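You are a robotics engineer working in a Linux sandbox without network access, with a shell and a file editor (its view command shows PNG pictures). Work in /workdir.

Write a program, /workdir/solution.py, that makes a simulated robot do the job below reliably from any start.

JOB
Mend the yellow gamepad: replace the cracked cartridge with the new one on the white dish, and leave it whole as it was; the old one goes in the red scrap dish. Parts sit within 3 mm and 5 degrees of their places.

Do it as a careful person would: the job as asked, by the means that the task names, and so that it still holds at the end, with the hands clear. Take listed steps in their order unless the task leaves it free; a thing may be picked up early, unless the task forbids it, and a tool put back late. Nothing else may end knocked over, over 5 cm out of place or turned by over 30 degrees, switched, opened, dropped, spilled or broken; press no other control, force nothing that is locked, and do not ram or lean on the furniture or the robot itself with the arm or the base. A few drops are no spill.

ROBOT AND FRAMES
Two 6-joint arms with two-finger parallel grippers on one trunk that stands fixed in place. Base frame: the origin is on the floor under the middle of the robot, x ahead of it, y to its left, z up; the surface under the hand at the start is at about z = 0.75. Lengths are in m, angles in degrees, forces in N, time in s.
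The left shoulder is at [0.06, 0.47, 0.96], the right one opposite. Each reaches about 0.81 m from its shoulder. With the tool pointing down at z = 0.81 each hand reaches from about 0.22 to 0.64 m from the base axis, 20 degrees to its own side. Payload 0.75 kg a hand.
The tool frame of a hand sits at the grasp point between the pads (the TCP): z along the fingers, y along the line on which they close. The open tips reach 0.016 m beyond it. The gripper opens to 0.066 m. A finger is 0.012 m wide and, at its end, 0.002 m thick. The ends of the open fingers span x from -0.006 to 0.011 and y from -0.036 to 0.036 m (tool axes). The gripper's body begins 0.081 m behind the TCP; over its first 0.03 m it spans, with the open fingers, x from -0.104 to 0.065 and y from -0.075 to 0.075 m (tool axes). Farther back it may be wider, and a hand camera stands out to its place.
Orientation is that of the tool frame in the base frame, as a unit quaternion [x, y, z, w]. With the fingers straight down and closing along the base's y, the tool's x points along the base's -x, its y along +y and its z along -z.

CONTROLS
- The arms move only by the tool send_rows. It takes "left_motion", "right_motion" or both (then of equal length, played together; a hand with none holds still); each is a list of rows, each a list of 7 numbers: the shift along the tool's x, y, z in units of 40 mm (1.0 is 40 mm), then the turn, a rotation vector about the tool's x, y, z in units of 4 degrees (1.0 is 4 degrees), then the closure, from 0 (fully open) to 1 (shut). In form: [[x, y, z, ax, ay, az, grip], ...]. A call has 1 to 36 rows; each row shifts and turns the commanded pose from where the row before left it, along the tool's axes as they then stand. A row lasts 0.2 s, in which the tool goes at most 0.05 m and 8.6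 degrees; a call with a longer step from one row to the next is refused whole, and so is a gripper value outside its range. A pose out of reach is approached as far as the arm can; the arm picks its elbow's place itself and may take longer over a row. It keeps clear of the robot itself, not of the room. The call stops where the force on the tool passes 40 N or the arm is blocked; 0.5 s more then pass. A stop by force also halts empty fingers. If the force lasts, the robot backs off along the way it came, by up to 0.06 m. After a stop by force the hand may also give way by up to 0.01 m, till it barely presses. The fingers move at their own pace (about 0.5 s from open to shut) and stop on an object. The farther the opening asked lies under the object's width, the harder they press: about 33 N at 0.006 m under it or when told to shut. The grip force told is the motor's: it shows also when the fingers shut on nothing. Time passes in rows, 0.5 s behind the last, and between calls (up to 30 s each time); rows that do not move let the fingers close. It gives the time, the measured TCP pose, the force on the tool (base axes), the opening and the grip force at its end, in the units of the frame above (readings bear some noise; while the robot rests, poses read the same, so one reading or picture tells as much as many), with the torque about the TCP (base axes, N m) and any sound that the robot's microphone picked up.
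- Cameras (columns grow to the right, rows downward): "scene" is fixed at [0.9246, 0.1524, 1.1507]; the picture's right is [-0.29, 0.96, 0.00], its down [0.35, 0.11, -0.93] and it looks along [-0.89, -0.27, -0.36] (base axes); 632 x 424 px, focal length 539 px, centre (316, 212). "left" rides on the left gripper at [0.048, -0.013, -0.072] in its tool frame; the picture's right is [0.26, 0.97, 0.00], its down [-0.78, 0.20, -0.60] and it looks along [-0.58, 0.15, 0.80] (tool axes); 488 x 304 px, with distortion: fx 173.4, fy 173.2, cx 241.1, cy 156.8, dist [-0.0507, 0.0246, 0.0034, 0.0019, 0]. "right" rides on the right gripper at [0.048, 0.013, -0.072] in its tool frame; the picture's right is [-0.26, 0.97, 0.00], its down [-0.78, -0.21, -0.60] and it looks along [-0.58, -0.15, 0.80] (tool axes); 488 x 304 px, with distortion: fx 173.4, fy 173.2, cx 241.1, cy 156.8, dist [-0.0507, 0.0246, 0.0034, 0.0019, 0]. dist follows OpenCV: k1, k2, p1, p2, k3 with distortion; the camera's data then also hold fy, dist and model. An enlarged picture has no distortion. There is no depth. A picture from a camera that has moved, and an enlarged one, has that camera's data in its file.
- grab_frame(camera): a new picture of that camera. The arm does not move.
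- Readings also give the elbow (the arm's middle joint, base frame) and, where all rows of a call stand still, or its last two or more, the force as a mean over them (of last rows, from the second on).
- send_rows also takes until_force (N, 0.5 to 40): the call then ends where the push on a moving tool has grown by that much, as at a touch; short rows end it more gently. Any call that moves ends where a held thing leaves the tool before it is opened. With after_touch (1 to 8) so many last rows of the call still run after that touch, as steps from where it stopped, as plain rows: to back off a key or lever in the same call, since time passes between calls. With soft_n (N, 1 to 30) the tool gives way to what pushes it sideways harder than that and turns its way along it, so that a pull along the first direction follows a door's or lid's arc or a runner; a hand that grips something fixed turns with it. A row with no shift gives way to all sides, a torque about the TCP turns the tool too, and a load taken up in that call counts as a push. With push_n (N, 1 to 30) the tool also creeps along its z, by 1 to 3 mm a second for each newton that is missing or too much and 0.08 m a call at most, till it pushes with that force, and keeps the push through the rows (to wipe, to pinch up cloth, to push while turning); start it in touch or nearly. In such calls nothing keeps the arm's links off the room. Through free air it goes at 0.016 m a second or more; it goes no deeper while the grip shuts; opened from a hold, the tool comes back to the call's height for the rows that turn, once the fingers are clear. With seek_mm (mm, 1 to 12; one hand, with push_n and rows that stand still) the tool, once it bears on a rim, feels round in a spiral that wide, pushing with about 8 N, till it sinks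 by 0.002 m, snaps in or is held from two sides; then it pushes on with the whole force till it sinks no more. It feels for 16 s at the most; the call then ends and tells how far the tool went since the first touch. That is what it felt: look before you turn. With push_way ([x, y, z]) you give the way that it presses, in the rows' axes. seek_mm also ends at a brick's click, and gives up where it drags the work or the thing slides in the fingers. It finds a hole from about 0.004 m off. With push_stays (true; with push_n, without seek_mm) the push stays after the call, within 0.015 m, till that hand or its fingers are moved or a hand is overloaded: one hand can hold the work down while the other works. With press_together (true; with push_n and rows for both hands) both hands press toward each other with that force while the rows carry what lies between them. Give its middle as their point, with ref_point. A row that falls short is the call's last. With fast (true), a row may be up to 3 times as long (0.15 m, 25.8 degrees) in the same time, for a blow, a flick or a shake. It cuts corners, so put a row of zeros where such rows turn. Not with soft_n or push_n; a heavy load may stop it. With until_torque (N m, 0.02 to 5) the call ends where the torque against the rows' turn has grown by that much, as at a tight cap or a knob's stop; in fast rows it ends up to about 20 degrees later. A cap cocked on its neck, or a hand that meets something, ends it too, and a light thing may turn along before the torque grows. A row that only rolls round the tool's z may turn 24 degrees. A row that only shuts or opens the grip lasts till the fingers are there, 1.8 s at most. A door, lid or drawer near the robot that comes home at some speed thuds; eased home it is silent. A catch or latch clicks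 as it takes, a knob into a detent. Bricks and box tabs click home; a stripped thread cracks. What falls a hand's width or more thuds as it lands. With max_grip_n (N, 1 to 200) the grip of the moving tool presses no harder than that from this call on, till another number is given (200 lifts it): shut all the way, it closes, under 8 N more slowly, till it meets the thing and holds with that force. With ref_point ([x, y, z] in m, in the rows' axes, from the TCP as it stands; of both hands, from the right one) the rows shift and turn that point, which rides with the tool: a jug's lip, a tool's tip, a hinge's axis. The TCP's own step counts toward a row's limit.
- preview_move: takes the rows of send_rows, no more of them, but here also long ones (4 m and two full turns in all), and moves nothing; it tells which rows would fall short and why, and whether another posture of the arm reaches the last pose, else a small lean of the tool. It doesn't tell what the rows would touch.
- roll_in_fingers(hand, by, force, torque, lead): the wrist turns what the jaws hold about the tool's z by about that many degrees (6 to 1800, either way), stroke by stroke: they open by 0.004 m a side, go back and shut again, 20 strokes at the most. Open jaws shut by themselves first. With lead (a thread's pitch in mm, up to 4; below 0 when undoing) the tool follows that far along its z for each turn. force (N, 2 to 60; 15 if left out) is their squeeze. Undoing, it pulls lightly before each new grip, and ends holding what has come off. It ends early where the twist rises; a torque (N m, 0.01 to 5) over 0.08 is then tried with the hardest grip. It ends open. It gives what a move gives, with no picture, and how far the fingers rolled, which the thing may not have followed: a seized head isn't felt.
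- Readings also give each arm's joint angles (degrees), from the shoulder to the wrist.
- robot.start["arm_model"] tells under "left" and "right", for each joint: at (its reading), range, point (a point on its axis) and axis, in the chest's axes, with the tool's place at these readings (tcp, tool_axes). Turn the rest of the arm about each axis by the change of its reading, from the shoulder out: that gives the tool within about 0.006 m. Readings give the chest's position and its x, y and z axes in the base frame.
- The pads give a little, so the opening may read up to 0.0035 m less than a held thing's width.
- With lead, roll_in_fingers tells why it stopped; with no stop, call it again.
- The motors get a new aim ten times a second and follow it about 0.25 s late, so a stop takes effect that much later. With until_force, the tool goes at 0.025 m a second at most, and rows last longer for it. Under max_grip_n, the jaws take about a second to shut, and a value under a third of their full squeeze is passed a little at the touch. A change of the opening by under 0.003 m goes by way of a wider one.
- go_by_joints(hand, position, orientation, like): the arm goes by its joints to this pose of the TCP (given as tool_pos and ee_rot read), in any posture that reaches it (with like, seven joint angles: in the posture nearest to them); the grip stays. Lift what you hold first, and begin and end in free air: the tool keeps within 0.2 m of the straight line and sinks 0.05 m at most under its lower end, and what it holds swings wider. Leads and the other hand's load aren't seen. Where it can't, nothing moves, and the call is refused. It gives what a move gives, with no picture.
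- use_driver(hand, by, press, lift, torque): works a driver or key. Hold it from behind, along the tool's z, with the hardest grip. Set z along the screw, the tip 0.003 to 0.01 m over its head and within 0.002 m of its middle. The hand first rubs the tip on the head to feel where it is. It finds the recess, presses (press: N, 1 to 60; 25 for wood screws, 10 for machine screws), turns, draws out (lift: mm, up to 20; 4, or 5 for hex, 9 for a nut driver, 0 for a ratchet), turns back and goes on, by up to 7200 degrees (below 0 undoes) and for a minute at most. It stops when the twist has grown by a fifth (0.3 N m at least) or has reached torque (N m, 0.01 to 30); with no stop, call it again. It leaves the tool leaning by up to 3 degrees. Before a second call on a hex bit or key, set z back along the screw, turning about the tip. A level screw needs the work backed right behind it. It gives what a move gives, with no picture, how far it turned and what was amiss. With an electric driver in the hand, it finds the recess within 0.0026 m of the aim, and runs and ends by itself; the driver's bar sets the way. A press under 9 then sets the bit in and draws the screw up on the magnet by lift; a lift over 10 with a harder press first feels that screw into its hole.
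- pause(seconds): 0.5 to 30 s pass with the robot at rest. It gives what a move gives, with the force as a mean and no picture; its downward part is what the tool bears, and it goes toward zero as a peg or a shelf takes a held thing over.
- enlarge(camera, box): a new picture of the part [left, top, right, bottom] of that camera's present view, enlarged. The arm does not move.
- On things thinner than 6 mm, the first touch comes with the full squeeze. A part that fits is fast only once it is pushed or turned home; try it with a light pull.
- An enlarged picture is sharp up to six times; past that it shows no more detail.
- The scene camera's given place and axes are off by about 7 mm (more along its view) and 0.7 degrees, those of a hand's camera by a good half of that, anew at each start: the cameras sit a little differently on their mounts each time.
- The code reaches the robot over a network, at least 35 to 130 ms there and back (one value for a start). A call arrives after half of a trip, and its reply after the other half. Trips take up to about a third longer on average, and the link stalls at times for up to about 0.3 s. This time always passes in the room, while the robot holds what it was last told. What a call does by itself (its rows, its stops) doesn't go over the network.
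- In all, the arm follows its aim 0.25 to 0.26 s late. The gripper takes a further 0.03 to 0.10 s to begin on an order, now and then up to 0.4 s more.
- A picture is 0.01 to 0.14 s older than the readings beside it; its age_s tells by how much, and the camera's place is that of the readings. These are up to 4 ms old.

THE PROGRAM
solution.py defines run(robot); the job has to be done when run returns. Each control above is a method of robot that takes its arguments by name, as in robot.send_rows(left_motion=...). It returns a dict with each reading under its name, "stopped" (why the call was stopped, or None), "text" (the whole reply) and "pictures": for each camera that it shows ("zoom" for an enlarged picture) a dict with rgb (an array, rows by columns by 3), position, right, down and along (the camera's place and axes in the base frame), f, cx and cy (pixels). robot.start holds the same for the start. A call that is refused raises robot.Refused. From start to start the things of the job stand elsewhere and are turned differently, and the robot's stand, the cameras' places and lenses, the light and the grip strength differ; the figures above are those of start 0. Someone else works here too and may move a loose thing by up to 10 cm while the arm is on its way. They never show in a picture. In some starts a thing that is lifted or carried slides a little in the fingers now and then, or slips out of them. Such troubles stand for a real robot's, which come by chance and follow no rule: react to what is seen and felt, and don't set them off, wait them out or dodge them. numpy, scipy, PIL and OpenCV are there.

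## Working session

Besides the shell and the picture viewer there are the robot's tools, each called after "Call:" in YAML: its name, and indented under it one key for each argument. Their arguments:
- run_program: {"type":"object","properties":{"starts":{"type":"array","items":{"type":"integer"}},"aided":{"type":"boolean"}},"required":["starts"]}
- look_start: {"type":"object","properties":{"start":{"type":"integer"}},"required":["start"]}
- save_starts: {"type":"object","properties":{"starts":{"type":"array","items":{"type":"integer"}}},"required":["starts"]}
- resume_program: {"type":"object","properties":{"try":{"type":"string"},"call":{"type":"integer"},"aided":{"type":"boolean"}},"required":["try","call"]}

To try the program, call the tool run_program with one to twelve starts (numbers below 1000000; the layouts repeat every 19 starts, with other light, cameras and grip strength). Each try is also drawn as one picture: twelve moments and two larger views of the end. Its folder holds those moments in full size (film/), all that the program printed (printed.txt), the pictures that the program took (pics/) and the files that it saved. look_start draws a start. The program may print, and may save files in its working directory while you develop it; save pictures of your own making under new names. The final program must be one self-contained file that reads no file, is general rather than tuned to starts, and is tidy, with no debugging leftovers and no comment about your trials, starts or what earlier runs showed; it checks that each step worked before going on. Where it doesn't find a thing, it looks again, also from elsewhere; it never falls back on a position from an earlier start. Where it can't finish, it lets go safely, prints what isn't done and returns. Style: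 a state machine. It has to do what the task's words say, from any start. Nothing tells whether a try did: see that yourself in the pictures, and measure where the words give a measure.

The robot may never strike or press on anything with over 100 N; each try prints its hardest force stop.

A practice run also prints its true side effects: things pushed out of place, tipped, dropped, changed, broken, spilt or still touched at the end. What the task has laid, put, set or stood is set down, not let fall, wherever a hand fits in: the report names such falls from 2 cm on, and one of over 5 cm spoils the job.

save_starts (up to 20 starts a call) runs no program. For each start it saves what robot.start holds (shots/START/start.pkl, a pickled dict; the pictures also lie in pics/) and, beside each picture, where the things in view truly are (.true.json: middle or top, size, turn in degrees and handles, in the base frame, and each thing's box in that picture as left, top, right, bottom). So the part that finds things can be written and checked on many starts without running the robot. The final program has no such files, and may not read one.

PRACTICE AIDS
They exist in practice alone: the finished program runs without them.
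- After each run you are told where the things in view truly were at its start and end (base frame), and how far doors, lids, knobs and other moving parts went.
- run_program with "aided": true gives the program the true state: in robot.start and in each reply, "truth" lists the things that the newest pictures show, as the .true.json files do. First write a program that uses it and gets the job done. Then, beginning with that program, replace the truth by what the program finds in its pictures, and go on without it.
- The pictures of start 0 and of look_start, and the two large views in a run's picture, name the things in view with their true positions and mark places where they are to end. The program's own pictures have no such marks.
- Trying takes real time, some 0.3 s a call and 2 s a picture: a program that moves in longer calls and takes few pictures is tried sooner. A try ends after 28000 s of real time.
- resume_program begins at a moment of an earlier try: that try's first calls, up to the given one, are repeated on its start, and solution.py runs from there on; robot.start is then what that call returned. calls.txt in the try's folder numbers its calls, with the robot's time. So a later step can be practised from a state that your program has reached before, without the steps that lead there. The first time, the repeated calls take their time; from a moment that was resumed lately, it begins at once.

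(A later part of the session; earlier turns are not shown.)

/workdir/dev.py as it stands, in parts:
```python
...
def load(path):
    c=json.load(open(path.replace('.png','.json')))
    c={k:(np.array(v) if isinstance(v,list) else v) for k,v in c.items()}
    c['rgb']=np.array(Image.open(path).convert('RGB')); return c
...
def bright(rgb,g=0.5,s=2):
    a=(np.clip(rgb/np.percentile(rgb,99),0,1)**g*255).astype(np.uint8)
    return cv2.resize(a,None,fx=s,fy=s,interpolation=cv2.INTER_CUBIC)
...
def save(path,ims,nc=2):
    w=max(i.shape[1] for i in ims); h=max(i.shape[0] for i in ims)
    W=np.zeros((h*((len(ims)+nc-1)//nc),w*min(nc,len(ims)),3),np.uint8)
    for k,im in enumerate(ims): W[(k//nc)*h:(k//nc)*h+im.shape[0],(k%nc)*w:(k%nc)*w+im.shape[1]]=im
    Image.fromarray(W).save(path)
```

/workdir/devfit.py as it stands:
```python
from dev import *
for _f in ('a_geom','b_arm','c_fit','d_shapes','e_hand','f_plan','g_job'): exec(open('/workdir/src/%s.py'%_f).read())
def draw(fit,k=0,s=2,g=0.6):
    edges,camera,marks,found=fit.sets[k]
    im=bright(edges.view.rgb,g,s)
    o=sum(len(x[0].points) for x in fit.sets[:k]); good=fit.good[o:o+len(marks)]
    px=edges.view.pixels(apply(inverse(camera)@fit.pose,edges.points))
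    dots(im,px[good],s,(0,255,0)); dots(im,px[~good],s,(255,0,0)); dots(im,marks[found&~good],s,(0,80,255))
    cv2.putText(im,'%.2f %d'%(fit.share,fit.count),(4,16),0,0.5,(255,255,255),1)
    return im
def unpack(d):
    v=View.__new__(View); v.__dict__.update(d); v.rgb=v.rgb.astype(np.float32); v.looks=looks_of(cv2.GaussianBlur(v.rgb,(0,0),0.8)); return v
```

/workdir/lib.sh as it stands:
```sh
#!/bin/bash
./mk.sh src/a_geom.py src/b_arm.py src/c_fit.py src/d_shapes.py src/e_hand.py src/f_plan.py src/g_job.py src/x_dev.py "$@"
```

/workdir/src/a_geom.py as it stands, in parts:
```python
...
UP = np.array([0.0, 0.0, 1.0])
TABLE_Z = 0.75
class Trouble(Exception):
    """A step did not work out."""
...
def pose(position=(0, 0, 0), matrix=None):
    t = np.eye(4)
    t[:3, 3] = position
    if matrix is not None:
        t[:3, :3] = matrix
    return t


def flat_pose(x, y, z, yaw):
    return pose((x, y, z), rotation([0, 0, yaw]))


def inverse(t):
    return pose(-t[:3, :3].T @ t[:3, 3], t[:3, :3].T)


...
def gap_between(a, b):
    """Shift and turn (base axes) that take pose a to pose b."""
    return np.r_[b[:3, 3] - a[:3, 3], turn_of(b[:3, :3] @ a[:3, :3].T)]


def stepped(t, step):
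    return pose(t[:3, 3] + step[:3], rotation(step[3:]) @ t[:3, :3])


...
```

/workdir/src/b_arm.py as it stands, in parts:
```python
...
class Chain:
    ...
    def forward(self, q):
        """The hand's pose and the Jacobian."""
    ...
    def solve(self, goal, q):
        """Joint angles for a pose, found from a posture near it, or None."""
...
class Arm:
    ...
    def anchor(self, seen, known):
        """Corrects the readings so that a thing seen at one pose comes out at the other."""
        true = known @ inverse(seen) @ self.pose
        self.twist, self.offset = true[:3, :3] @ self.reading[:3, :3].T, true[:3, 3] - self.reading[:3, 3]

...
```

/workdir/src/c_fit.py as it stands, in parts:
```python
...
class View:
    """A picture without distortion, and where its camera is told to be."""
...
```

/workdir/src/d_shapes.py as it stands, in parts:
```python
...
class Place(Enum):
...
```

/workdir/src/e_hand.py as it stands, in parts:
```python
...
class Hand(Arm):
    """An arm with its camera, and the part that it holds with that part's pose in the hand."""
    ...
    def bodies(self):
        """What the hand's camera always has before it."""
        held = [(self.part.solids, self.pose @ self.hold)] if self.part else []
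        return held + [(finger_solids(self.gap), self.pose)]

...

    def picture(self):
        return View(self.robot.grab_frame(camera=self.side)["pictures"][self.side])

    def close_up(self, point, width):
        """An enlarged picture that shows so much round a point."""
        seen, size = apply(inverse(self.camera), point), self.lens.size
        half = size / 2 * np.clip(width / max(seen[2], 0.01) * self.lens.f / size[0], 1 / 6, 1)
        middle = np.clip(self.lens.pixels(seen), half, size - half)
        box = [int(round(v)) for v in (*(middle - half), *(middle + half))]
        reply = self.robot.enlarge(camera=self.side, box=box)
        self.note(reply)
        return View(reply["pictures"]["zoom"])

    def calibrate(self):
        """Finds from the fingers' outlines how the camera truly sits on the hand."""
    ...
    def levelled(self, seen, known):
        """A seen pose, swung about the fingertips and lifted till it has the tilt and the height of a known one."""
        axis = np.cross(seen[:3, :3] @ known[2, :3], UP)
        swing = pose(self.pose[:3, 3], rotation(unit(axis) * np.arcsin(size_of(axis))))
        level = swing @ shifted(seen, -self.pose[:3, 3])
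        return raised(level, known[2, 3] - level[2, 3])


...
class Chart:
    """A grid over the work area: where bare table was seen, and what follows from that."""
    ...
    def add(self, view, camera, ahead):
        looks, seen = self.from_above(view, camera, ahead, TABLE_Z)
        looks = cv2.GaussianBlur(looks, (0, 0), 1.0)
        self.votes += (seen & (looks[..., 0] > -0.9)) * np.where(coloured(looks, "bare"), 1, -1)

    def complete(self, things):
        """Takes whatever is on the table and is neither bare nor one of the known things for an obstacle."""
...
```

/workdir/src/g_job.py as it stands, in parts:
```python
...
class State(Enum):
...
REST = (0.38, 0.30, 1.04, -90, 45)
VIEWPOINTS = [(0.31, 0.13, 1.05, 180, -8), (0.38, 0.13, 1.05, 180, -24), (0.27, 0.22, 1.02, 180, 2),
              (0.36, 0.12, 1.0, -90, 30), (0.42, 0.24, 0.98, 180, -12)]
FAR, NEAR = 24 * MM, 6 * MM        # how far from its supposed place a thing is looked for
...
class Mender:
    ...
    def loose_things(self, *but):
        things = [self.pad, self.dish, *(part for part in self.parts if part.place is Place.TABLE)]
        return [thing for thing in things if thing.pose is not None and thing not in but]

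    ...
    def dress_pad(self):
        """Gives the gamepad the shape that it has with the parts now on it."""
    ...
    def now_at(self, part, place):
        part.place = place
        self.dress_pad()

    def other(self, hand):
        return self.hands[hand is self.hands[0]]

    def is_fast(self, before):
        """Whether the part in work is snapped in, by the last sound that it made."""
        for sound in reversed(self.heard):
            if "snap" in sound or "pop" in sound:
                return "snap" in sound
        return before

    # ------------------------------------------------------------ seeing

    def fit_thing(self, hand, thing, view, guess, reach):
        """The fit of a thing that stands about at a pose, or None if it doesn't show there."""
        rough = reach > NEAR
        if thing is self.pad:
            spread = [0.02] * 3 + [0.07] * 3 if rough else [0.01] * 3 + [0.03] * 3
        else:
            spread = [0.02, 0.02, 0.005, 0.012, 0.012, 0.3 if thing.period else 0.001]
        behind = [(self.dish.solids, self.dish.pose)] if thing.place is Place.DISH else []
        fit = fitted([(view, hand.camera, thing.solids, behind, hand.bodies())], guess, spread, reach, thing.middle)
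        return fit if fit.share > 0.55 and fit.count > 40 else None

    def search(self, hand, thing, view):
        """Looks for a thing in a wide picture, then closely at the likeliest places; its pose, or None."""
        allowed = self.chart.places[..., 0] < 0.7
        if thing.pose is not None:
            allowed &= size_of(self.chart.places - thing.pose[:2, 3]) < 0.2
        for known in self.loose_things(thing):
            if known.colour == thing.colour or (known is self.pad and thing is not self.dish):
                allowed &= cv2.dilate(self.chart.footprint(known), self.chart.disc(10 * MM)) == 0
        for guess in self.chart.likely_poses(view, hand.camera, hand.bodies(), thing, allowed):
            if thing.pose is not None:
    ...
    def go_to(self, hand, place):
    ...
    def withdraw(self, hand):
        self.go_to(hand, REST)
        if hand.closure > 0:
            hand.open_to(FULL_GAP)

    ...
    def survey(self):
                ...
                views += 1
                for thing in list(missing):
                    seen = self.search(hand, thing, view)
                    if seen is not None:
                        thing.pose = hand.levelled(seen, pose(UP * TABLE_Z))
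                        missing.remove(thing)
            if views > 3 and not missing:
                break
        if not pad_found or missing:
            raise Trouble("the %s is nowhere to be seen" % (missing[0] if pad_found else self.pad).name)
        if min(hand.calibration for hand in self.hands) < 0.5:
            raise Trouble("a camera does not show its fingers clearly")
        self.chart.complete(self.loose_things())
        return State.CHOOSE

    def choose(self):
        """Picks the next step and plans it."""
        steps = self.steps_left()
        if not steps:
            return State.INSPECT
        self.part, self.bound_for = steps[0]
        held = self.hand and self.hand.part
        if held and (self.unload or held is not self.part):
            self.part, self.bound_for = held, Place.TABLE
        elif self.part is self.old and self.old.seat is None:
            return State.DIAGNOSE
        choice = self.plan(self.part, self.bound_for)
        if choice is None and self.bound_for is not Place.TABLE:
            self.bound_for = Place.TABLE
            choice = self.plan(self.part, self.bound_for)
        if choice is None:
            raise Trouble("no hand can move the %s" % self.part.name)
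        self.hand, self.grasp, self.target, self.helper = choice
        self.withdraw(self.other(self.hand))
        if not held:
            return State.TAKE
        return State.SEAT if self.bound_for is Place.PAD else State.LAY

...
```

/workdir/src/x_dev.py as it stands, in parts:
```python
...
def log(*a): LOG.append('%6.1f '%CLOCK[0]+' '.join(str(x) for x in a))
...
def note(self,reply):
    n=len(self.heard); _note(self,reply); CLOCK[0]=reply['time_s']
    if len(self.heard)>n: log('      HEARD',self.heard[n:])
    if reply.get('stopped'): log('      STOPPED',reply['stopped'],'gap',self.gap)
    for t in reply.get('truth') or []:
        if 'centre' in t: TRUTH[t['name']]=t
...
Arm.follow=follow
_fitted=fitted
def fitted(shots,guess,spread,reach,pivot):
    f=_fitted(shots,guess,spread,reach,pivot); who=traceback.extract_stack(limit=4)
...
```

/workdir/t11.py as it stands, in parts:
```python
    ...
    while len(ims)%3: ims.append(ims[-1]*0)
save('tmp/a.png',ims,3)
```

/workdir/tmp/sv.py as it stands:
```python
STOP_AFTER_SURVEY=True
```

Call:
run_program:
  starts: [1,4,8,12]

```text
start 1: the program crashed; ended at 16 s after 7 calls; force stops 0; side effects: none; picture: runs/028_start1/film.png
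truly, at the start (base frame, m): yellow gamepad middle [0.397, 0.104, 0.765], turned -75.0 degrees; cartridge middle [0.368, -0.033, 0.764], turned -79.0 degrees; stick cover middle [0.402, 0.106, 0.781], turned -75.0 degrees; thumb grip middle [0.396, 0.127, 0.796], turned -75.0 degrees; thumb grip middle [0.408, 0.085, 0.796], turned -75.0 degrees; red scrap dish top [0.515, 0.122, 0.754], turned -90.0 degrees; white dish middle [0.498, -0.038, 0.754], turned -90.0 degrees; red scrap dish middle [0.515, 0.122, 0.758], turned -90.0 degrees; service card middle [0.569, -0.075, 0.79], turned -90.0 degrees
truly, at the end (base frame, m): yellow gamepad middle [0.397, 0.104, 0.765], turned -75.0 degrees; cartridge middle [0.368, -0.033, 0.764], turned -79.0 degrees; stick cover middle [0.402, 0.106, 0.781], turned -75.0 degrees; thumb grip middle [0.396, 0.127, 0.796], turned -75.0 degrees; thumb grip middle [0.408, 0.085, 0.796], turned -75.0 degrees; red scrap dish top [0.515, 0.122, 0.754], turned -90.0 degrees; red scrap dish middle [0.515, 0.122, 0.758], turned -90.0 degrees; iron's power key middle [0.628, -0.184, 0.772], slid to -0.0 (shut 0.0, open 0.002); white dish middle [0.498, -0.038, 0.754], turned -90.0 degrees; service card middle [0.569, -0.075, 0.79], turned -90.0 degrees; cordless soldering iron middle [0.628, -0.183, 0.762], turned -90.0 degrees; soldering tray middle [0.665, -0.19, 0.757], turned -90.0 degrees; green circuit board middle [0.692, -0.24, 0.756], turned -90.0 degrees; kitchen scale tare button middle [0.624, 0.015, 0.769], slid to -0.0 (shut 0.0, open 0.002)
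truly, parts that move: kitchen scale tare button slides from 0 (shut) to 2 (open) mm: -0 at the start, -0 to -0 on the way, -0 at the end; iron's power key slides from 0 (shut) to 2 (open) mm: -0 at the start, -0 to -0 on the way, -0 at the end
t 16.2 cpu 1 fits 0
Traceback (most recent call last):
  File "solution.py", line 1555, in run
    try: Mender(robot).run()
         ~~~~~~~~~~~~~~~~~^^
  File "solution.py", line 997, in run
    state = states[state]()
  File "solution.py", line 1543, in g
    try: r=f(self)
           ~^^^^^^
  File "solution.py", line 1286, in survey
    hand.calibrate()
    ~~~~~~~~~~~~~~^^
  File "solution.py", line 772, in calibrate
    view = self.close_up(apply(self.pose, -6 * MM * UP), 0.11)
  File "solution.py", line 764, in close_up
    self.note(reply)
    ~~~~~~~~~^^^^^^^
  File "solution.py", line 1506, in note
    n=len(self.heard); _note(self,reply); CLOCK[0]=reply['time_s']
                       ~~~~~^^^^^^^^^^^^
  File "solution.py", line 220, in note
    read = pose(reply[side + "_tool_pos"], from_quaternion(np.array(reply[side + "_ee_rot"]))) @ pose(TIP)
                ~~~~~^^^^^^^^^^^^^^^^^^^^
KeyError: 'left_tool_pos'

start 4: the program crashed; ended at 15 s after 7 calls; force stops 0; side effects: none; picture: runs/028_start4/film.png
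truly, at the start (base frame, m): yellow gamepad middle [0.393, -0.079, 0.765], turned -81.0 degrees; cartridge middle [0.56, -0.048, 0.764], turned -70.0 degrees; stick cover middle [0.399, -0.078, 0.781], turned -81.0 degrees; thumb grip middle [0.395, -0.056, 0.796], turned -81.0 degrees; thumb grip middle [0.402, -0.1, 0.796], turned -81.0 degrees; red scrap dish top [0.515, 0.022, 0.754], turned -90.0 degrees; white dish middle [0.498, -0.138, 0.754], turned -90.0 degrees; service card middle [0.569, -0.175, 0.79], turned -90.0 degrees; red scrap dish middle [0.515, 0.022, 0.758], turned -90.0 degrees; kitchen scale tare button middle [0.624, -0.085, 0.769], slid to -0.0 (shut 0.0, open 0.002); cordless soldering iron middle [0.628, -0.283, 0.762], turned -90.0 degrees
truly, at the end (base frame, m): yellow gamepad middle [0.393, -0.079, 0.765], turned -81.0 degrees; cartridge middle [0.56, -0.048, 0.764], turned -70.0 degrees; stick cover middle [0.399, -0.078, 0.781], turned -81.0 degrees; thumb grip middle [0.395, -0.056, 0.796], turned -81.0 degrees; thumb grip middle [0.402, -0.1, 0.796], turned -81.0 degrees; red scrap dish top [0.515, 0.022, 0.754], turned -90.0 degrees; service card middle [0.569, -0.175, 0.79], turned -90.0 degrees; white dish middle [0.498, -0.138, 0.754], turned -90.0 degrees; iron's power key middle [0.628, -0.284, 0.772], slid to -0.0 (shut 0.0, open 0.002); cordless soldering iron middle [0.628, -0.283, 0.762], turned -90.0 degrees; red scrap dish middle [0.515, 0.022, 0.758], turned -90.0 degrees; soldering tray middle [0.665, -0.29, 0.757], turned -90.0 degrees; kitchen scale tare button middle [0.624, -0.085, 0.769], slid to -0.0 (shut 0.0, open 0.002)
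truly, parts that move: kitchen scale tare button slides from 0 (shut) to 2 (open) mm: -0 at the start, -0 to -0 on the way, -0 at the end; iron's power key slides from 0 (shut) to 2 (open) mm: -0 at the start, -0 to -0 on the way, -0 at the end
t 15.4 cpu 1 fits 0
Traceback (most recent call last):
  File "solution.py", line 1555, in run
    try: Mender(robot).run()
         ~~~~~~~~~~~~~~~~~^^
  File "solution.py", line 997, in run
    state = states[state]()
  File "solution.py", line 1543, in g
    try: r=f(self)
           ~^^^^^^
  File "solution.py", line 1286, in survey
    hand.calibrate()
    ~~~~~~~~~~~~~~^^
  File "solution.py", line 772, in calibrate
    view = self.close_up(apply(self.pose, -6 * MM * UP), 0.11)
  File "solution.py", line 764, in close_up
    self.note(reply)
    ~~~~~~~~~^^^^^^^
  File "solution.py", line 1506, in note
    n=len(self.heard); _note(self,reply); CLOCK[0]=reply['time_s']
                       ~~~~~^^^^^^^^^^^^
  File "solution.py", line 220, in note
    read = pose(reply[side + "_tool_pos"], from_quaternion(np.array(reply[side + "_ee_rot"]))) @ pose(TIP)
                ~~~~~^^^^^^^^^^^^^^^^^^^^
KeyError: 'left_tool_pos'

start 8: the program crashed; ended at 18 s after 7 calls; force stops 0; side effects: none; picture: runs/028_start8/film.png
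truly, at the start (base frame, m): yellow gamepad middle [0.339, 0.157, 0.765], turned -80.0 degrees; cartridge middle [0.457, 0.145, 0.764], turned -161.0 degrees; stick cover middle [0.345, 0.158, 0.781], turned -80.0 degrees; thumb grip middle [0.341, 0.18, 0.796], turned -80.0 degrees; thumb grip middle [0.349, 0.137, 0.796], turned -80.0 degrees; red scrap dish top [0.308, 0.009, 0.754], turned -79.0 degrees; red scrap dish middle [0.308, 0.009, 0.758], turned -79.0 degrees; white dish middle [0.448, 0.012, 0.754], turned -90.0 degrees; service card middle [0.519, -0.025, 0.79], turned -90.0 degrees; kitchen scale tare button middle [0.574, 0.065, 0.769], slid to -0.0 (shut 0.0, open 0.002); cordless soldering iron middle [0.578, -0.133, 0.762], turned -90.0 degrees
truly, at the end (base frame, m): yellow gamepad middle [0.339, 0.157, 0.765], turned -80.0 degrees; cartridge middle [0.457, 0.145, 0.764], turned -161.0 degrees; stick cover middle [0.345, 0.158, 0.781], turned -80.0 degrees; thumb grip middle [0.341, 0.18, 0.796], turned -80.0 degrees; thumb grip middle [0.349, 0.137, 0.796], turned -80.0 degrees; red scrap dish top [0.308, 0.009, 0.754], turned -79.0 degrees; red scrap dish middle [0.308, 0.009, 0.758], turned -79.0 degrees; white dish middle [0.448, 0.012, 0.754], turned -90.0 degrees; iron's power key middle [0.578, -0.134, 0.772], slid to -0.0 (shut 0.0, open 0.002); service card middle [0.519, -0.025, 0.79], turned -90.0 degrees; kitchen scale tare button middle [0.574, 0.065, 0.769], slid to -0.0 (shut 0.0, open 0.002); cordless soldering iron middle [0.578, -0.133, 0.762], turned -90.0 degrees; green circuit board middle [0.642, -0.19, 0.756], turned -90.0 degrees; thumb stick middle [0.576, -0.57, 0.782], turned to -0.0 degrees (shut 0.0, open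 20.0); soldering tray middle [0.615, -0.14, 0.757], turned -90.0 degrees; opened gamepad middle [0.616, -0.567, 0.766], turned -90.0 degrees
truly, parts that move: kitchen scale tare button slides from 0 (shut) to 2 (open) mm: -0 at the start, -0 to -0 on the way, -0 at the end; iron's power key slides from 0 (shut) to 2 (open) mm: -0 at the start, -0 to -0 on the way, -0 at the end; thumb stick turns from 0 (shut) to 20 (open) degrees: -0 at the start, -0 to -0 on the way, -0 at the end
t 18.0 cpu 1 fits 0
Traceback (most recent call last):
  File "solution.py", line 1555, in run
    try: Mender(robot).run()
         ~~~~~~~~~~~~~~~~~^^
  File "solution.py", line 997, in run
    state = states[state]()
  File "solution.py", line 1543, in g
    try: r=f(self)
           ~^^^^^^
  File "solution.py", line 1286, in survey
    hand.calibrate()
    ~~~~~~~~~~~~~~^^
  File "solution.py", line 772, in calibrate
    view = self.close_up(apply(self.pose, -6 * MM * UP), 0.11)
  File "solution.py", line 764, in close_up
    self.note(reply)
    ~~~~~~~~~^^^^^^^
  File "solution.py", line 1506, in note
    n=len(self.heard); _note(self,reply); CLOCK[0]=reply['time_s']
                       ~~~~~^^^^^^^^^^^^
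  File "solution.py", line 220, in note
    read = pose(reply[side + "_tool_pos"], from_quaternion(np.array(reply[side + "_ee_rot"]))) @ pose(TIP)
                ~~~~~^^^^^^^^^^^^^^^^^^^^
KeyError: 'left_tool_pos'

start 12: the program crashed; ended at 16 s after 7 calls; force stops 0; side effects: none; picture: runs/028_start12/film.png
truly, at the start (base frame, m): yellow gamepad middle [0.43, 0.004, 0.765], turned -83.0 degrees; cartridge middle [0.494, -0.186, 0.764], turned -8.0 degrees; stick cover middle [0.435, 0.004, 0.781], turned -83.0 degrees; thumb grip middle [0.433, 0.026, 0.796], turned -83.0 degrees; thumb grip middle [0.438, -0.017, 0.796], turned -83.0 degrees; red scrap dish top [0.565, 0.072, 0.754], turned -90.0 degrees; white dish middle [0.548, -0.088, 0.754], turned -90.0 degrees; service card middle [0.619, -0.125, 0.79], turned -90.0 degrees; iron's power key middle [0.678, -0.234, 0.772], slid to -0.0 (shut 0.0, open 0.002); cordless soldering iron middle [0.678, -0.233, 0.762], turned -90.0 degrees; red scrap dish middle [0.565, 0.072, 0.758], turned -90.0 degrees; kitchen scale tare button middle [0.674, -0.035, 0.769], slid to -0.0 (shut 0.0, open 0.002); soldering tray middle [0.715, -0.24, 0.757], turned -90.0 degrees; green circuit board middle [0.742, -0.29, 0.756], turned -90.0 degrees
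truly, at the end (base frame, m): yellow gamepad middle [0.43, 0.004, 0.765], turned -83.0 degrees; cartridge middle [0.494, -0.186, 0.764], turned -8.0 degrees; stick cover middle [0.435, 0.004, 0.781], turned -83.0 degrees; thumb grip middle [0.433, 0.026, 0.796], turned -83.0 degrees; thumb grip middle [0.438, -0.017, 0.796], turned -83.0 degrees; red scrap dish top [0.565, 0.072, 0.754], turned -90.0 degrees; red scrap dish middle [0.565, 0.072, 0.758], turned -90.0 degrees; white dish middle [0.548, -0.088, 0.754], turned -90.0 degrees; service card middle [0.619, -0.125, 0.79], turned -90.0 degrees; iron's power key middle [0.678, -0.234, 0.772], slid to -0.0 (shut 0.0, open 0.002); cordless soldering iron middle [0.678, -0.233, 0.762], turned -90.0 degrees
truly, parts that move: iron's power key slides from 0 (shut) to 2 (open) mm: -0 at the start, -0 to -0 on the way, -0 at the end; kitchen scale tare button slides from 0 (shut) to 2 (open) mm: -0 at the start, -0 to -0 on the way, -0 at the end
t 16.1 cpu 1 fits 0
Traceback (most recent call last):
  File "solution.py", line 1555, in run
    try: Mender(robot).run()
         ~~~~~~~~~~~~~~~~~^^
  File "solution.py", line 997, in run
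    state = states[state]()
  File "solution.py", line 1543, in g
    try: r=f(self)
           ~^^^^^^
  File "solution.py", line 1286, in survey
    hand.calibrate()
    ~~~~~~~~~~~~~~^^
  File "solution.py", line 772, in calibrate
    view = self.close_up(apply(self.pose, -6 * MM * UP), 0.11)
  File "solution.py", line 764, in close_up
    self.note(reply)
    ~~~~~~~~~^^^^^^^
  File "solution.py", line 1506, in note
    n=len(self.heard); _note(self,reply); CLOCK[0]=reply['time_s']
                       ~~~~~^^^^^^^^^^^^
  File "solution.py", line 220, in note
    read = pose(reply[side + "_tool_pos"], from_quaternion(np.array(reply[side + "_ee_rot"]))) @ pose(TIP)
                ~~~~~^^^^^^^^^^^^^^^^^^^^
KeyError: 'left_tool_pos'
```

```bash
cd /workdir; python - <<'EOF'
s=open('src/e_hand.py').read()
s=s.replace('''        reply = self.robot.enlarge(camera=self.side, box=box)
        self.note(reply)
        return View(reply["pictures"]["zoom"])''','''        return View(self.robot.enlarge(camera=self.side, box=box)["pictures"]["zoom"])''')
open('src/e_hand.py','w').write(s)
s=open('src/x_dev.py').read()
s=s.replace("_fitted=fitted\n","""_cu=Hand.close_up
def cu(self,p,w):
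    v=_cu(self,p,w); d=gap_between(self.reading,v.told@inverse(self.told_mount))*U
    if np.abs(d[:3]).max()>0.3: log('      creep',d)
    return v
Hand.close_up=cu
_fitted=fitted
""")
open('src/x_dev.py','w').write(s)
EOF
./lib.sh tmp/sv.py
```

```text
1564 solution.py
```

Call:
run_program:
  starts: [12]

```text
start 12: the program ran to its end; ended at 53 s after 36 calls; force stops 0; side effects: none; picture: runs/029_start12/film.png
truly, at the start (base frame, m): yellow gamepad middle [0.43, 0.004, 0.765], turned -83.0 degrees; cartridge middle [0.494, -0.186, 0.764], turned -8.0 degrees; stick cover middle [0.435, 0.004, 0.781], turned -83.0 degrees; thumb grip middle [0.433, 0.026, 0.796], turned -83.0 degrees; thumb grip middle [0.438, -0.017, 0.796], turned -83.0 degrees; red scrap dish top [0.565, 0.072, 0.754], turned -90.0 degrees; white dish middle [0.548, -0.088, 0.754], turned -90.0 degrees; service card middle [0.619, -0.125, 0.79], turned -90.0 degrees; iron's power key middle [0.678, -0.234, 0.772], slid to -0.0 (shut 0.0, open 0.002); cordless soldering iron middle [0.678, -0.233, 0.762], turned -90.0 degrees; red scrap dish middle [0.565, 0.072, 0.758], turned -90.0 degrees; kitchen scale tare button middle [0.674, -0.035, 0.769], slid to -0.0 (shut 0.0, open 0.002); soldering tray middle [0.715, -0.24, 0.757], turned -90.0 degrees; green circuit board middle [0.742, -0.29, 0.756], turned -90.0 degrees
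truly, at the end (base frame, m): yellow gamepad middle [0.43, 0.004, 0.765], turned -83.0 degrees; cartridge middle [0.494, -0.186, 0.764], turned -8.0 degrees; stick cover middle [0.435, 0.004, 0.781], turned -83.0 degrees; thumb grip middle [0.433, 0.026, 0.796], turned -83.0 degrees; thumb grip middle [0.438, -0.017, 0.796], turned -83.0 degrees; red scrap dish top [0.565, 0.072, 0.754], turned -90.0 degrees; white dish middle [0.548, -0.088, 0.754], turned -90.0 degrees; red scrap dish middle [0.565, 0.072, 0.758], turned -90.0 degrees; service card middle [0.619, -0.125, 0.79], turned -90.0 degrees; kitchen scale tare button middle [0.674, -0.035, 0.769], slid to -0.0 (shut 0.0, open 0.002); cordless soldering iron middle [0.678, -0.233, 0.762], turned -90.0 degrees; iron's power key middle [0.678, -0.234, 0.772], slid to -0.0 (shut 0.0, open 0.002); soldering tray middle [0.715, -0.24, 0.757], turned -90.0 degrees
truly, parts that move: iron's power key slides from 0 (shut) to 2 (open) mm: -0 at the start, -0 to -0 on the way, -0 at the end; kitchen scale tare button slides from 0 (shut) to 2 (open) mm: -0 at the start, -0 to -0 on the way, -0 at the end
t 50.9 cpu 10 fits 13
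```

```bash
cd /workdir; cat runs/029_start12/log.txt
```

```text
   0.0 SURVEY  
   4.8     l go d [ 59.6 157.3  -5.3] err [-1.5  1.6 -1.4] F [-1.5  0.4 -1.5] gap 65.9
  11.2     r go d [   1.  -132.3   66.2] err [-0.4 -1.1 -0.3] F [2.4 1.  1. ] gap 65.9
  15.2     l go d [ -68.5 -171.6   11.4] err [-1.9 -4.  -0.5] F [ 1.  -0.9  0.7] gap 65.9
  18.2     fit#0 g/survey/calibrate black share 0.90 n 240 [ 5.1 -0.4 -1.9  0.4  0.1 -0.1]
  22.2     r go d [-69.6 171.1  10.3] err [-2.   1.7 -1. ] F [0.7 1.4 1.3] gap 65.9
  25.3     fit#1 g/survey/calibrate black share 0.86 n 224 [-2.   1.8  3.5 -0.3 -0.3  0.2]
  25.3     likely gamepad [array([410., -22., -83.])]
  25.3     fit#2 survey/search/fit_thing yellow share 0.92 n 373 [ 5.3 -2.7  5.3 -3.3  1.2 -3.9]
  25.3     likely gamepad [array([425.,   5., -83.])]
  25.3     fit#3 survey/search/fit_thing yellow share 0.96 n 364 [ 9.7  7.9  0.1 -0.2 -1.3  1.8]
  25.3     likely scrap dish [array([553.,  75.,   7.])]
  25.3     fit#4 survey/search/fit_thing red share 0.56 n 48 [-3.1 -0.8  0.5 -0.1 -0.  -7.4]
  25.3     fit#5 survey/search/fit_thing red share 0.56 n 48 [-3.1 -0.8  0.5 -0.1 -0.   7.6]
  25.3     fit#6 survey/search/fit_thing red share 0.17 n 14 [ 7.8 -7.8 -3.3 -0.1  0.2 -6.1]
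  25.3     fit#7 survey/search/fit_thing red share 0.56 n 48 [-3.1 -0.8  0.5 -0.1 -0.  22.6]
  25.3     fit#8 survey/search/fit_thing red share 0.17 n 13 [ 17.1 -12.6  -3.   -0.    0.2  -3.9]
  25.3     fit#9 survey/search/fit_thing red share 0.13 n 11 [12.2 -3.5  1.3 -0.  -0.   9.9]
  25.3     likely new cartridge [array([ 480., -185.,   45.])]
  25.3       creep [-0.1  0.4  0.1 -0.1 -0.1  0. ]
  25.3     fit#10 survey/search/fit_thing teal share 0.88 n 80 [ 4.3 -4.9 -1.   0.1  0.1 36.6]
  30.5     l go d [74.6 -2.9  0. ] err [ 0.4  1.3 -0.3] F [ 2.3 -2.2  2.5] gap 65.9
  32.4     r go d [82.   4.4 -1.3] err [-1.4 -1.2  0. ] F [0.6 1.3 0.3] gap 65.9
  32.4     likely gamepad []
  32.4     likely gamepad []
  36.4     l go d [-110.4   88.7  -29.7] err [ 1.5 -0.5  1.8] F [ 0.8 -2.2  0.8] gap 65.9
  38.8     r go d [-108.6  -88.8  -30. ] err [ 0.3 -0.9  1.6] F [1.3 1.1 0.7] gap 65.9
  38.8     likely gamepad []
  38.8     likely gamepad []
  45.6     l go d [ 88.5 -99.5 -21.8] err [-0.2  1.7  0.4] F [-2.3  0.4 -1.2] gap 65.9
  50.9     r go d [ 89.7 100.9 -21.6] err [ 0.3 -0.4 -1.8] F [-0.3 -0.3  0.4] gap 65.9
  50.9     likely gamepad [array([452.,   7., -83.])]
  50.9       creep [ 0.3  0.3  0.6 -0.1  0.1 -0. ]
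  50.9     fit#11 survey/search/fit_thing yellow share 0.91 n 319 [-2.3  0.9 12.9 -0.6 -3.3  1.6]
  50.9     likely gamepad [array([428.,  -5., -83.])]
  50.9       creep [ 0.3 -0.1  0.5 -0.1 -0.2 -0. ]
  50.9     fit#12 survey/search/fit_thing yellow share 0.87 n 352 [ 1.9  3.8 -0.3 -0.  -1.3 -1.7]
  50.9   found [('gamepad', array([425.,   2., -84.])), ('scrap dish', array([549.,  75.,   0.])), ('new cartridge', array([ 485., -190.,   82.]))] [0.9, 0.86]
```

```bash
cd /workdir; cat > vw.py <<'EOF'
from devfit import *
import sys
ims=[]
for d in sys.argv[1:]:
    L=pickle.load(open(glob.glob('runs/%s/log.pkl'%d)[0],'rb'))
    for w in L['wides']:
        im=bright(w['view']['rgb'],0.7,1); cv2.putText(im,'%s %.0f'%(d,w['t']),(2,14),0,0.5,(0,255,0),1); ims.append(im)
    for c in L['charts']:
        ims.append(np.ascontiguousarray(np.dstack([c['bare']*160,(c['tops']-0.75)*2900,(c['votes']>0)*120+(c['votes']<0)*255]).clip(0,255).astype(np.uint8)[::-1,::-1]))
save('tmp/a.png',ims,3)
EOF
python vw.py 029_start12
```

```text
(no output)
```

View /workdir/tmp/a.png

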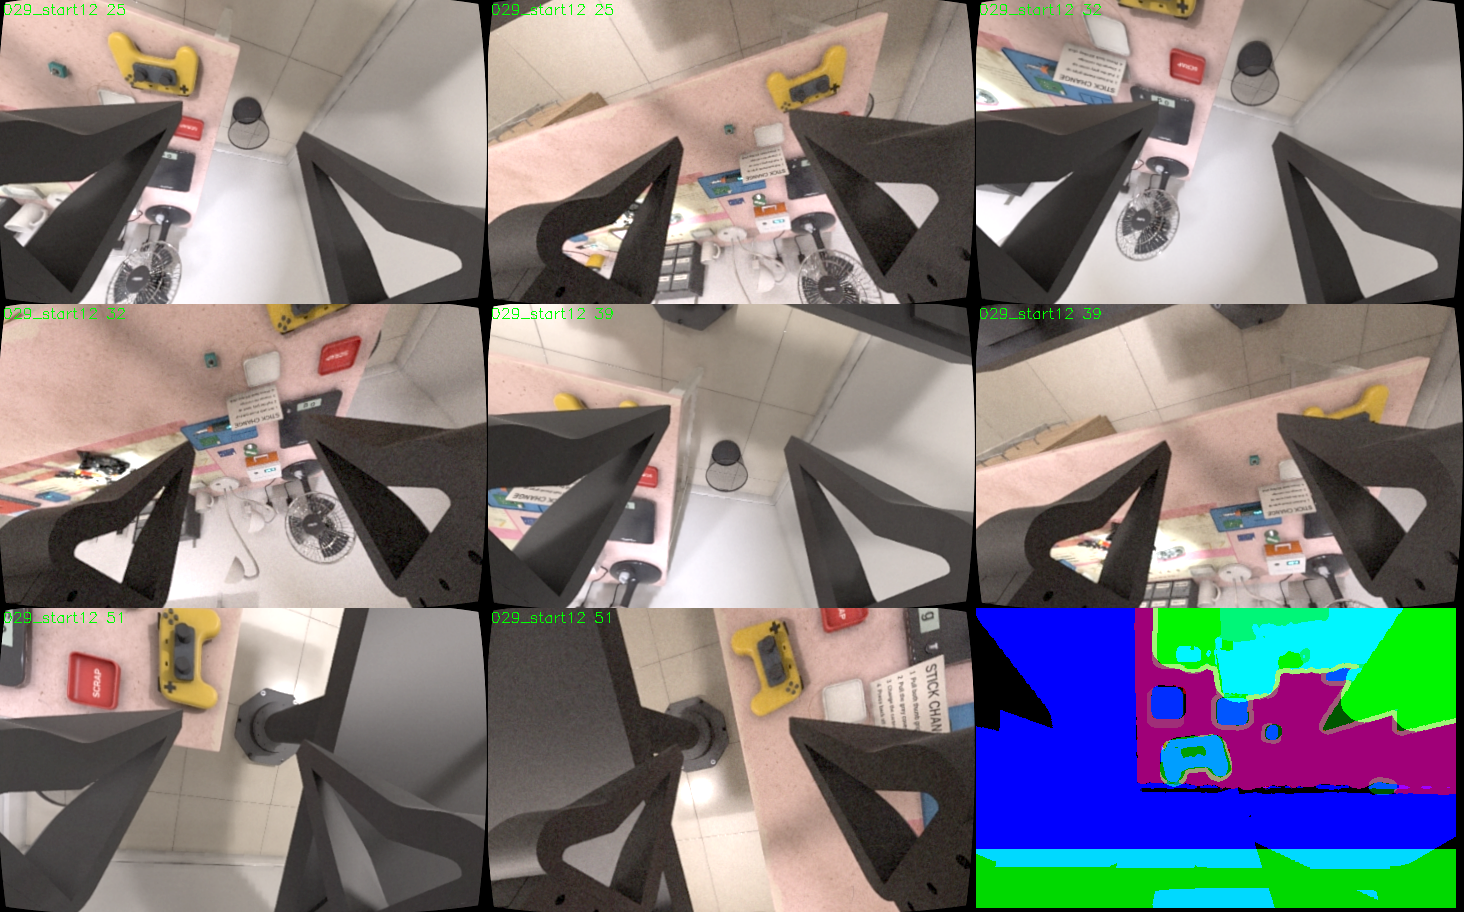

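```bash
cd /workdir; python - <<'EOF'
s=open('src/e_hand.py').read()
s=s.replace('''    def picture(self):
        return View(self.robot.grab_frame(camera=self.side)["pictures"][self.side])
''','''    def noted(self, picture):
        """A picture as a view; its camera's place is the newest reading of the arm."""
        view = View(picture)
        self.q = self.chain.solve(view.told @ inverse(self.told_mount), self.q)
        self.reading = self.chain.forward(self.q)[0]
        return view

    def picture(self):
        return self.noted(self.robot.grab_frame(camera=self.side)["pictures"][self.side])
''')
s=s.replace('return View(self.robot.enlarge(','return self.noted(self.robot.enlarge(')
open('src/e_hand.py','w').write(s)
s=open('src/g_job.py').read()
s=s.replace('''VIEWPOINTS = [(0.31, 0.13, 1.05, 180, -8), (0.38, 0.13, 1.05, 180, -24), (0.27, 0.22, 1.02, 180, 2),
              (0.36, 0.12, 1.0, -90, 30), (0.42, 0.24, 0.98, 180, -12)]''','''VIEWPOINTS = [REST, (0.32, 0.13, 1.06, 180, -9), (0.38, 0.13, 1.05, 180, -22), (0.38, 0.12, 1.02, -90, 30),
              (0.27, 0.22, 1.02, 180, 0), (0.46, 0.36, 0.98, -90, 30)]''')
a=s.index('        self.dress_pad()\n        for hand in self.hands:\n            self.withdraw(hand)\n        self.chart = Chart()')
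b=s.index('        if not pad_found or missing:')
s=s[:a]+'''        self.dress_pad()
        chart, anchored, views = Chart(), [], 0
        missing = [self.dish, *(part for part in self.parts if part.place is Place.TABLE)]
        for hand in self.hands:
            self.withdraw(hand)
        for viewpoint in VIEWPOINTS:
            for hand in self.hands:
                self.go_to(hand, viewpoint)
                if hand.calibration < 0.8:
                    hand.calibrate()
            pictures = {hand: hand.picture() for hand in self.hands if hand.calibration > 0.55}
            sightings = [(hand, self.search(hand, self.pad, view)) for hand, view in pictures.items()]
            sightings = [(hand, seen) for hand, seen in sightings if seen is not None]
            if sightings and not anchored:
                first, last = (hand.levelled(seen, ON_TABLE) for hand, seen in (sightings[0], sightings[-1]))
                self.pad.pose = stepped(first, gap_between(first, last) / 2)
            for hand, seen in sightings:
                hand.anchor(seen, self.pad.pose)
                anchored.append(hand)
            for hand in [hand for hand in self.hands if hand in anchored]:
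                chart.add(pictures[hand], hand.camera, hand.bodies())
                views += 1
                for thing in list(missing):
                    seen = self.search(hand, thing, pictures[hand])
                    if seen is not None:
                        thing.pose = hand.levelled(seen, ON_TABLE)
                        missing.remove(thing)
            if views > 3 and len(set(anchored)) == 2 and not missing:
                chart.complete(self.loose_things())
                self.chart = chart
                return State.CHOOSE
        raise Trouble("the %s is nowhere to be seen" % (missing[0] if anchored and missing else self.pad).name)

'''+s[s.index('    def choose(self):'):]
open('src/g_job.py','w').write(s)
s=open('src/a_geom.py').read()
s=s.replace('''def flat_pose(''','''ON_TABLE = pose(UP * TABLE_Z)


def flat_pose(''')
open('src/a_geom.py','w').write(s)
s=open('src/x_dev.py').read()
a=s.index('_cu=Hand'); b=s.index('_fitted=fitted')
open('src/x_dev.py','w').write(s[:a]+s[b:])
EOF
./lib.sh
```

```text
1562 solution.py
```

Call:
run_program:
  starts: [3]

```text
start 3: the program ran to its end; ended at 900 s after 529 calls; force stops 0; side effects: none; picture: runs/030_start3/film.png
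truly, at the start (base frame, m): yellow gamepad middle [0.328, -0.185, 0.765], turned -92.0 degrees; cartridge middle [0.44, -0.024, 0.764], turned -166.0 degrees; stick cover middle [0.333, -0.185, 0.781], turned -92.0 degrees; thumb grip middle [0.334, -0.163, 0.796], turned -92.0 degrees; thumb grip middle [0.333, -0.207, 0.796], turned -92.0 degrees; red scrap dish top [0.323, -0.026, 0.754], turned -81.0 degrees; red scrap dish middle [0.323, -0.026, 0.758], turned -81.0 degrees; white dish middle [0.448, -0.188, 0.754], turned -90.0 degrees; iron's power key middle [0.578, -0.334, 0.772], slid to -0.0 (shut 0.0, open 0.002); service card middle [0.519, -0.225, 0.79], turned -90.0 degrees; cordless soldering iron middle [0.578, -0.333, 0.762], turned -90.0 degrees; soldering tray middle [0.615, -0.34, 0.757], turned -90.0 degrees; kitchen scale middle [0.66, -0.08, 0.759], turned -90.0 degrees; green circuit board middle [0.642, -0.39, 0.756], turned -90.0 degrees
truly, at the end (base frame, m): yellow gamepad middle [0.328, -0.185, 0.765], turned -92.0 degrees; cartridge middle [0.44, -0.024, 0.764], turned -166.0 degrees; stick cover middle [0.333, -0.185, 0.781], turned -92.0 degrees; thumb grip middle [0.334, -0.163, 0.796], turned -92.0 degrees; thumb grip middle [0.333, -0.207, 0.796], turned -92.0 degrees; red scrap dish top [0.323, -0.026, 0.754], turned -81.0 degrees; service card middle [0.519, -0.225, 0.79], turned -90.0 degrees; white dish middle [0.448, -0.188, 0.754], turned -90.0 degrees; iron's power key middle [0.578, -0.334, 0.772], slid to -0.0 (shut 0.0, open 0.002); cordless soldering iron middle [0.578, -0.333, 0.762], turned -90.0 degrees; kitchen scale tare button middle [0.574, -0.135, 0.769], slid to -0.0 (shut 0.0, open 0.002); soldering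 tray middle [0.615, -0.34, 0.757], turned -90.0 degrees; green circuit board middle [0.642, -0.39, 0.756], turned -90.0 degrees; red scrap dish middle [0.323, -0.026, 0.758], turned -81.0 degrees; kitchen scale middle [0.66, -0.08, 0.759], turned -90.0 degrees; solder reel middle [0.729, -0.278, 0.762], turned -130.0 degrees
truly, parts that move: iron's power key slides from 0 (shut) to 2 (open) mm: -0 at the start, -0 to -0 on the way, -0 at the end; kitchen scale tare button slides from 0 (shut) to 2 (open) mm: -0 at the start, -0 to -0 on the way, -0 at the end; curing drawer slides from 0 (shut) to 92 (open) mm: 0 at the start, 0 to 0 on the way, 0 at the end
Trouble in SURVEY: the gamepad is nowhere to be seen
Trouble in SURVEY: the gamepad is nowhere to be seen
Trouble in SURVEY: the gamepad is nowhere to be seen
Trouble in SURVEY: the gamepad is nowhere to be seen
Trouble in SURVEY: the gamepad is nowhere to be seen
Trouble in SURVEY: the gamepad is nowhere to be seen
Trouble in SURVEY: the gamepad is nowhere to be seen
Trouble in SURVEY: the gamepad is nowhere to be seen
Trouble in SURVEY: the gamepad is nowhere to be seen
Trouble in SURVEY: the gamepad is nowhere to be seen
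Trouble in SURVEY: the gamepad is nowhere to be seen
Trouble in SURVEY: the gamepad is nowhere to be seen
Trouble in SURVEY: the gamepad is nowhere to be seen
Trouble in SURVEY: the gamepad is nowhere to be seen
Not done: thumb grip to the table; thumb grip to the table; cover to the table; cracked cartridge to the dish; new cartridge to the pad.
t 900.2 cpu 177 fits 326
```

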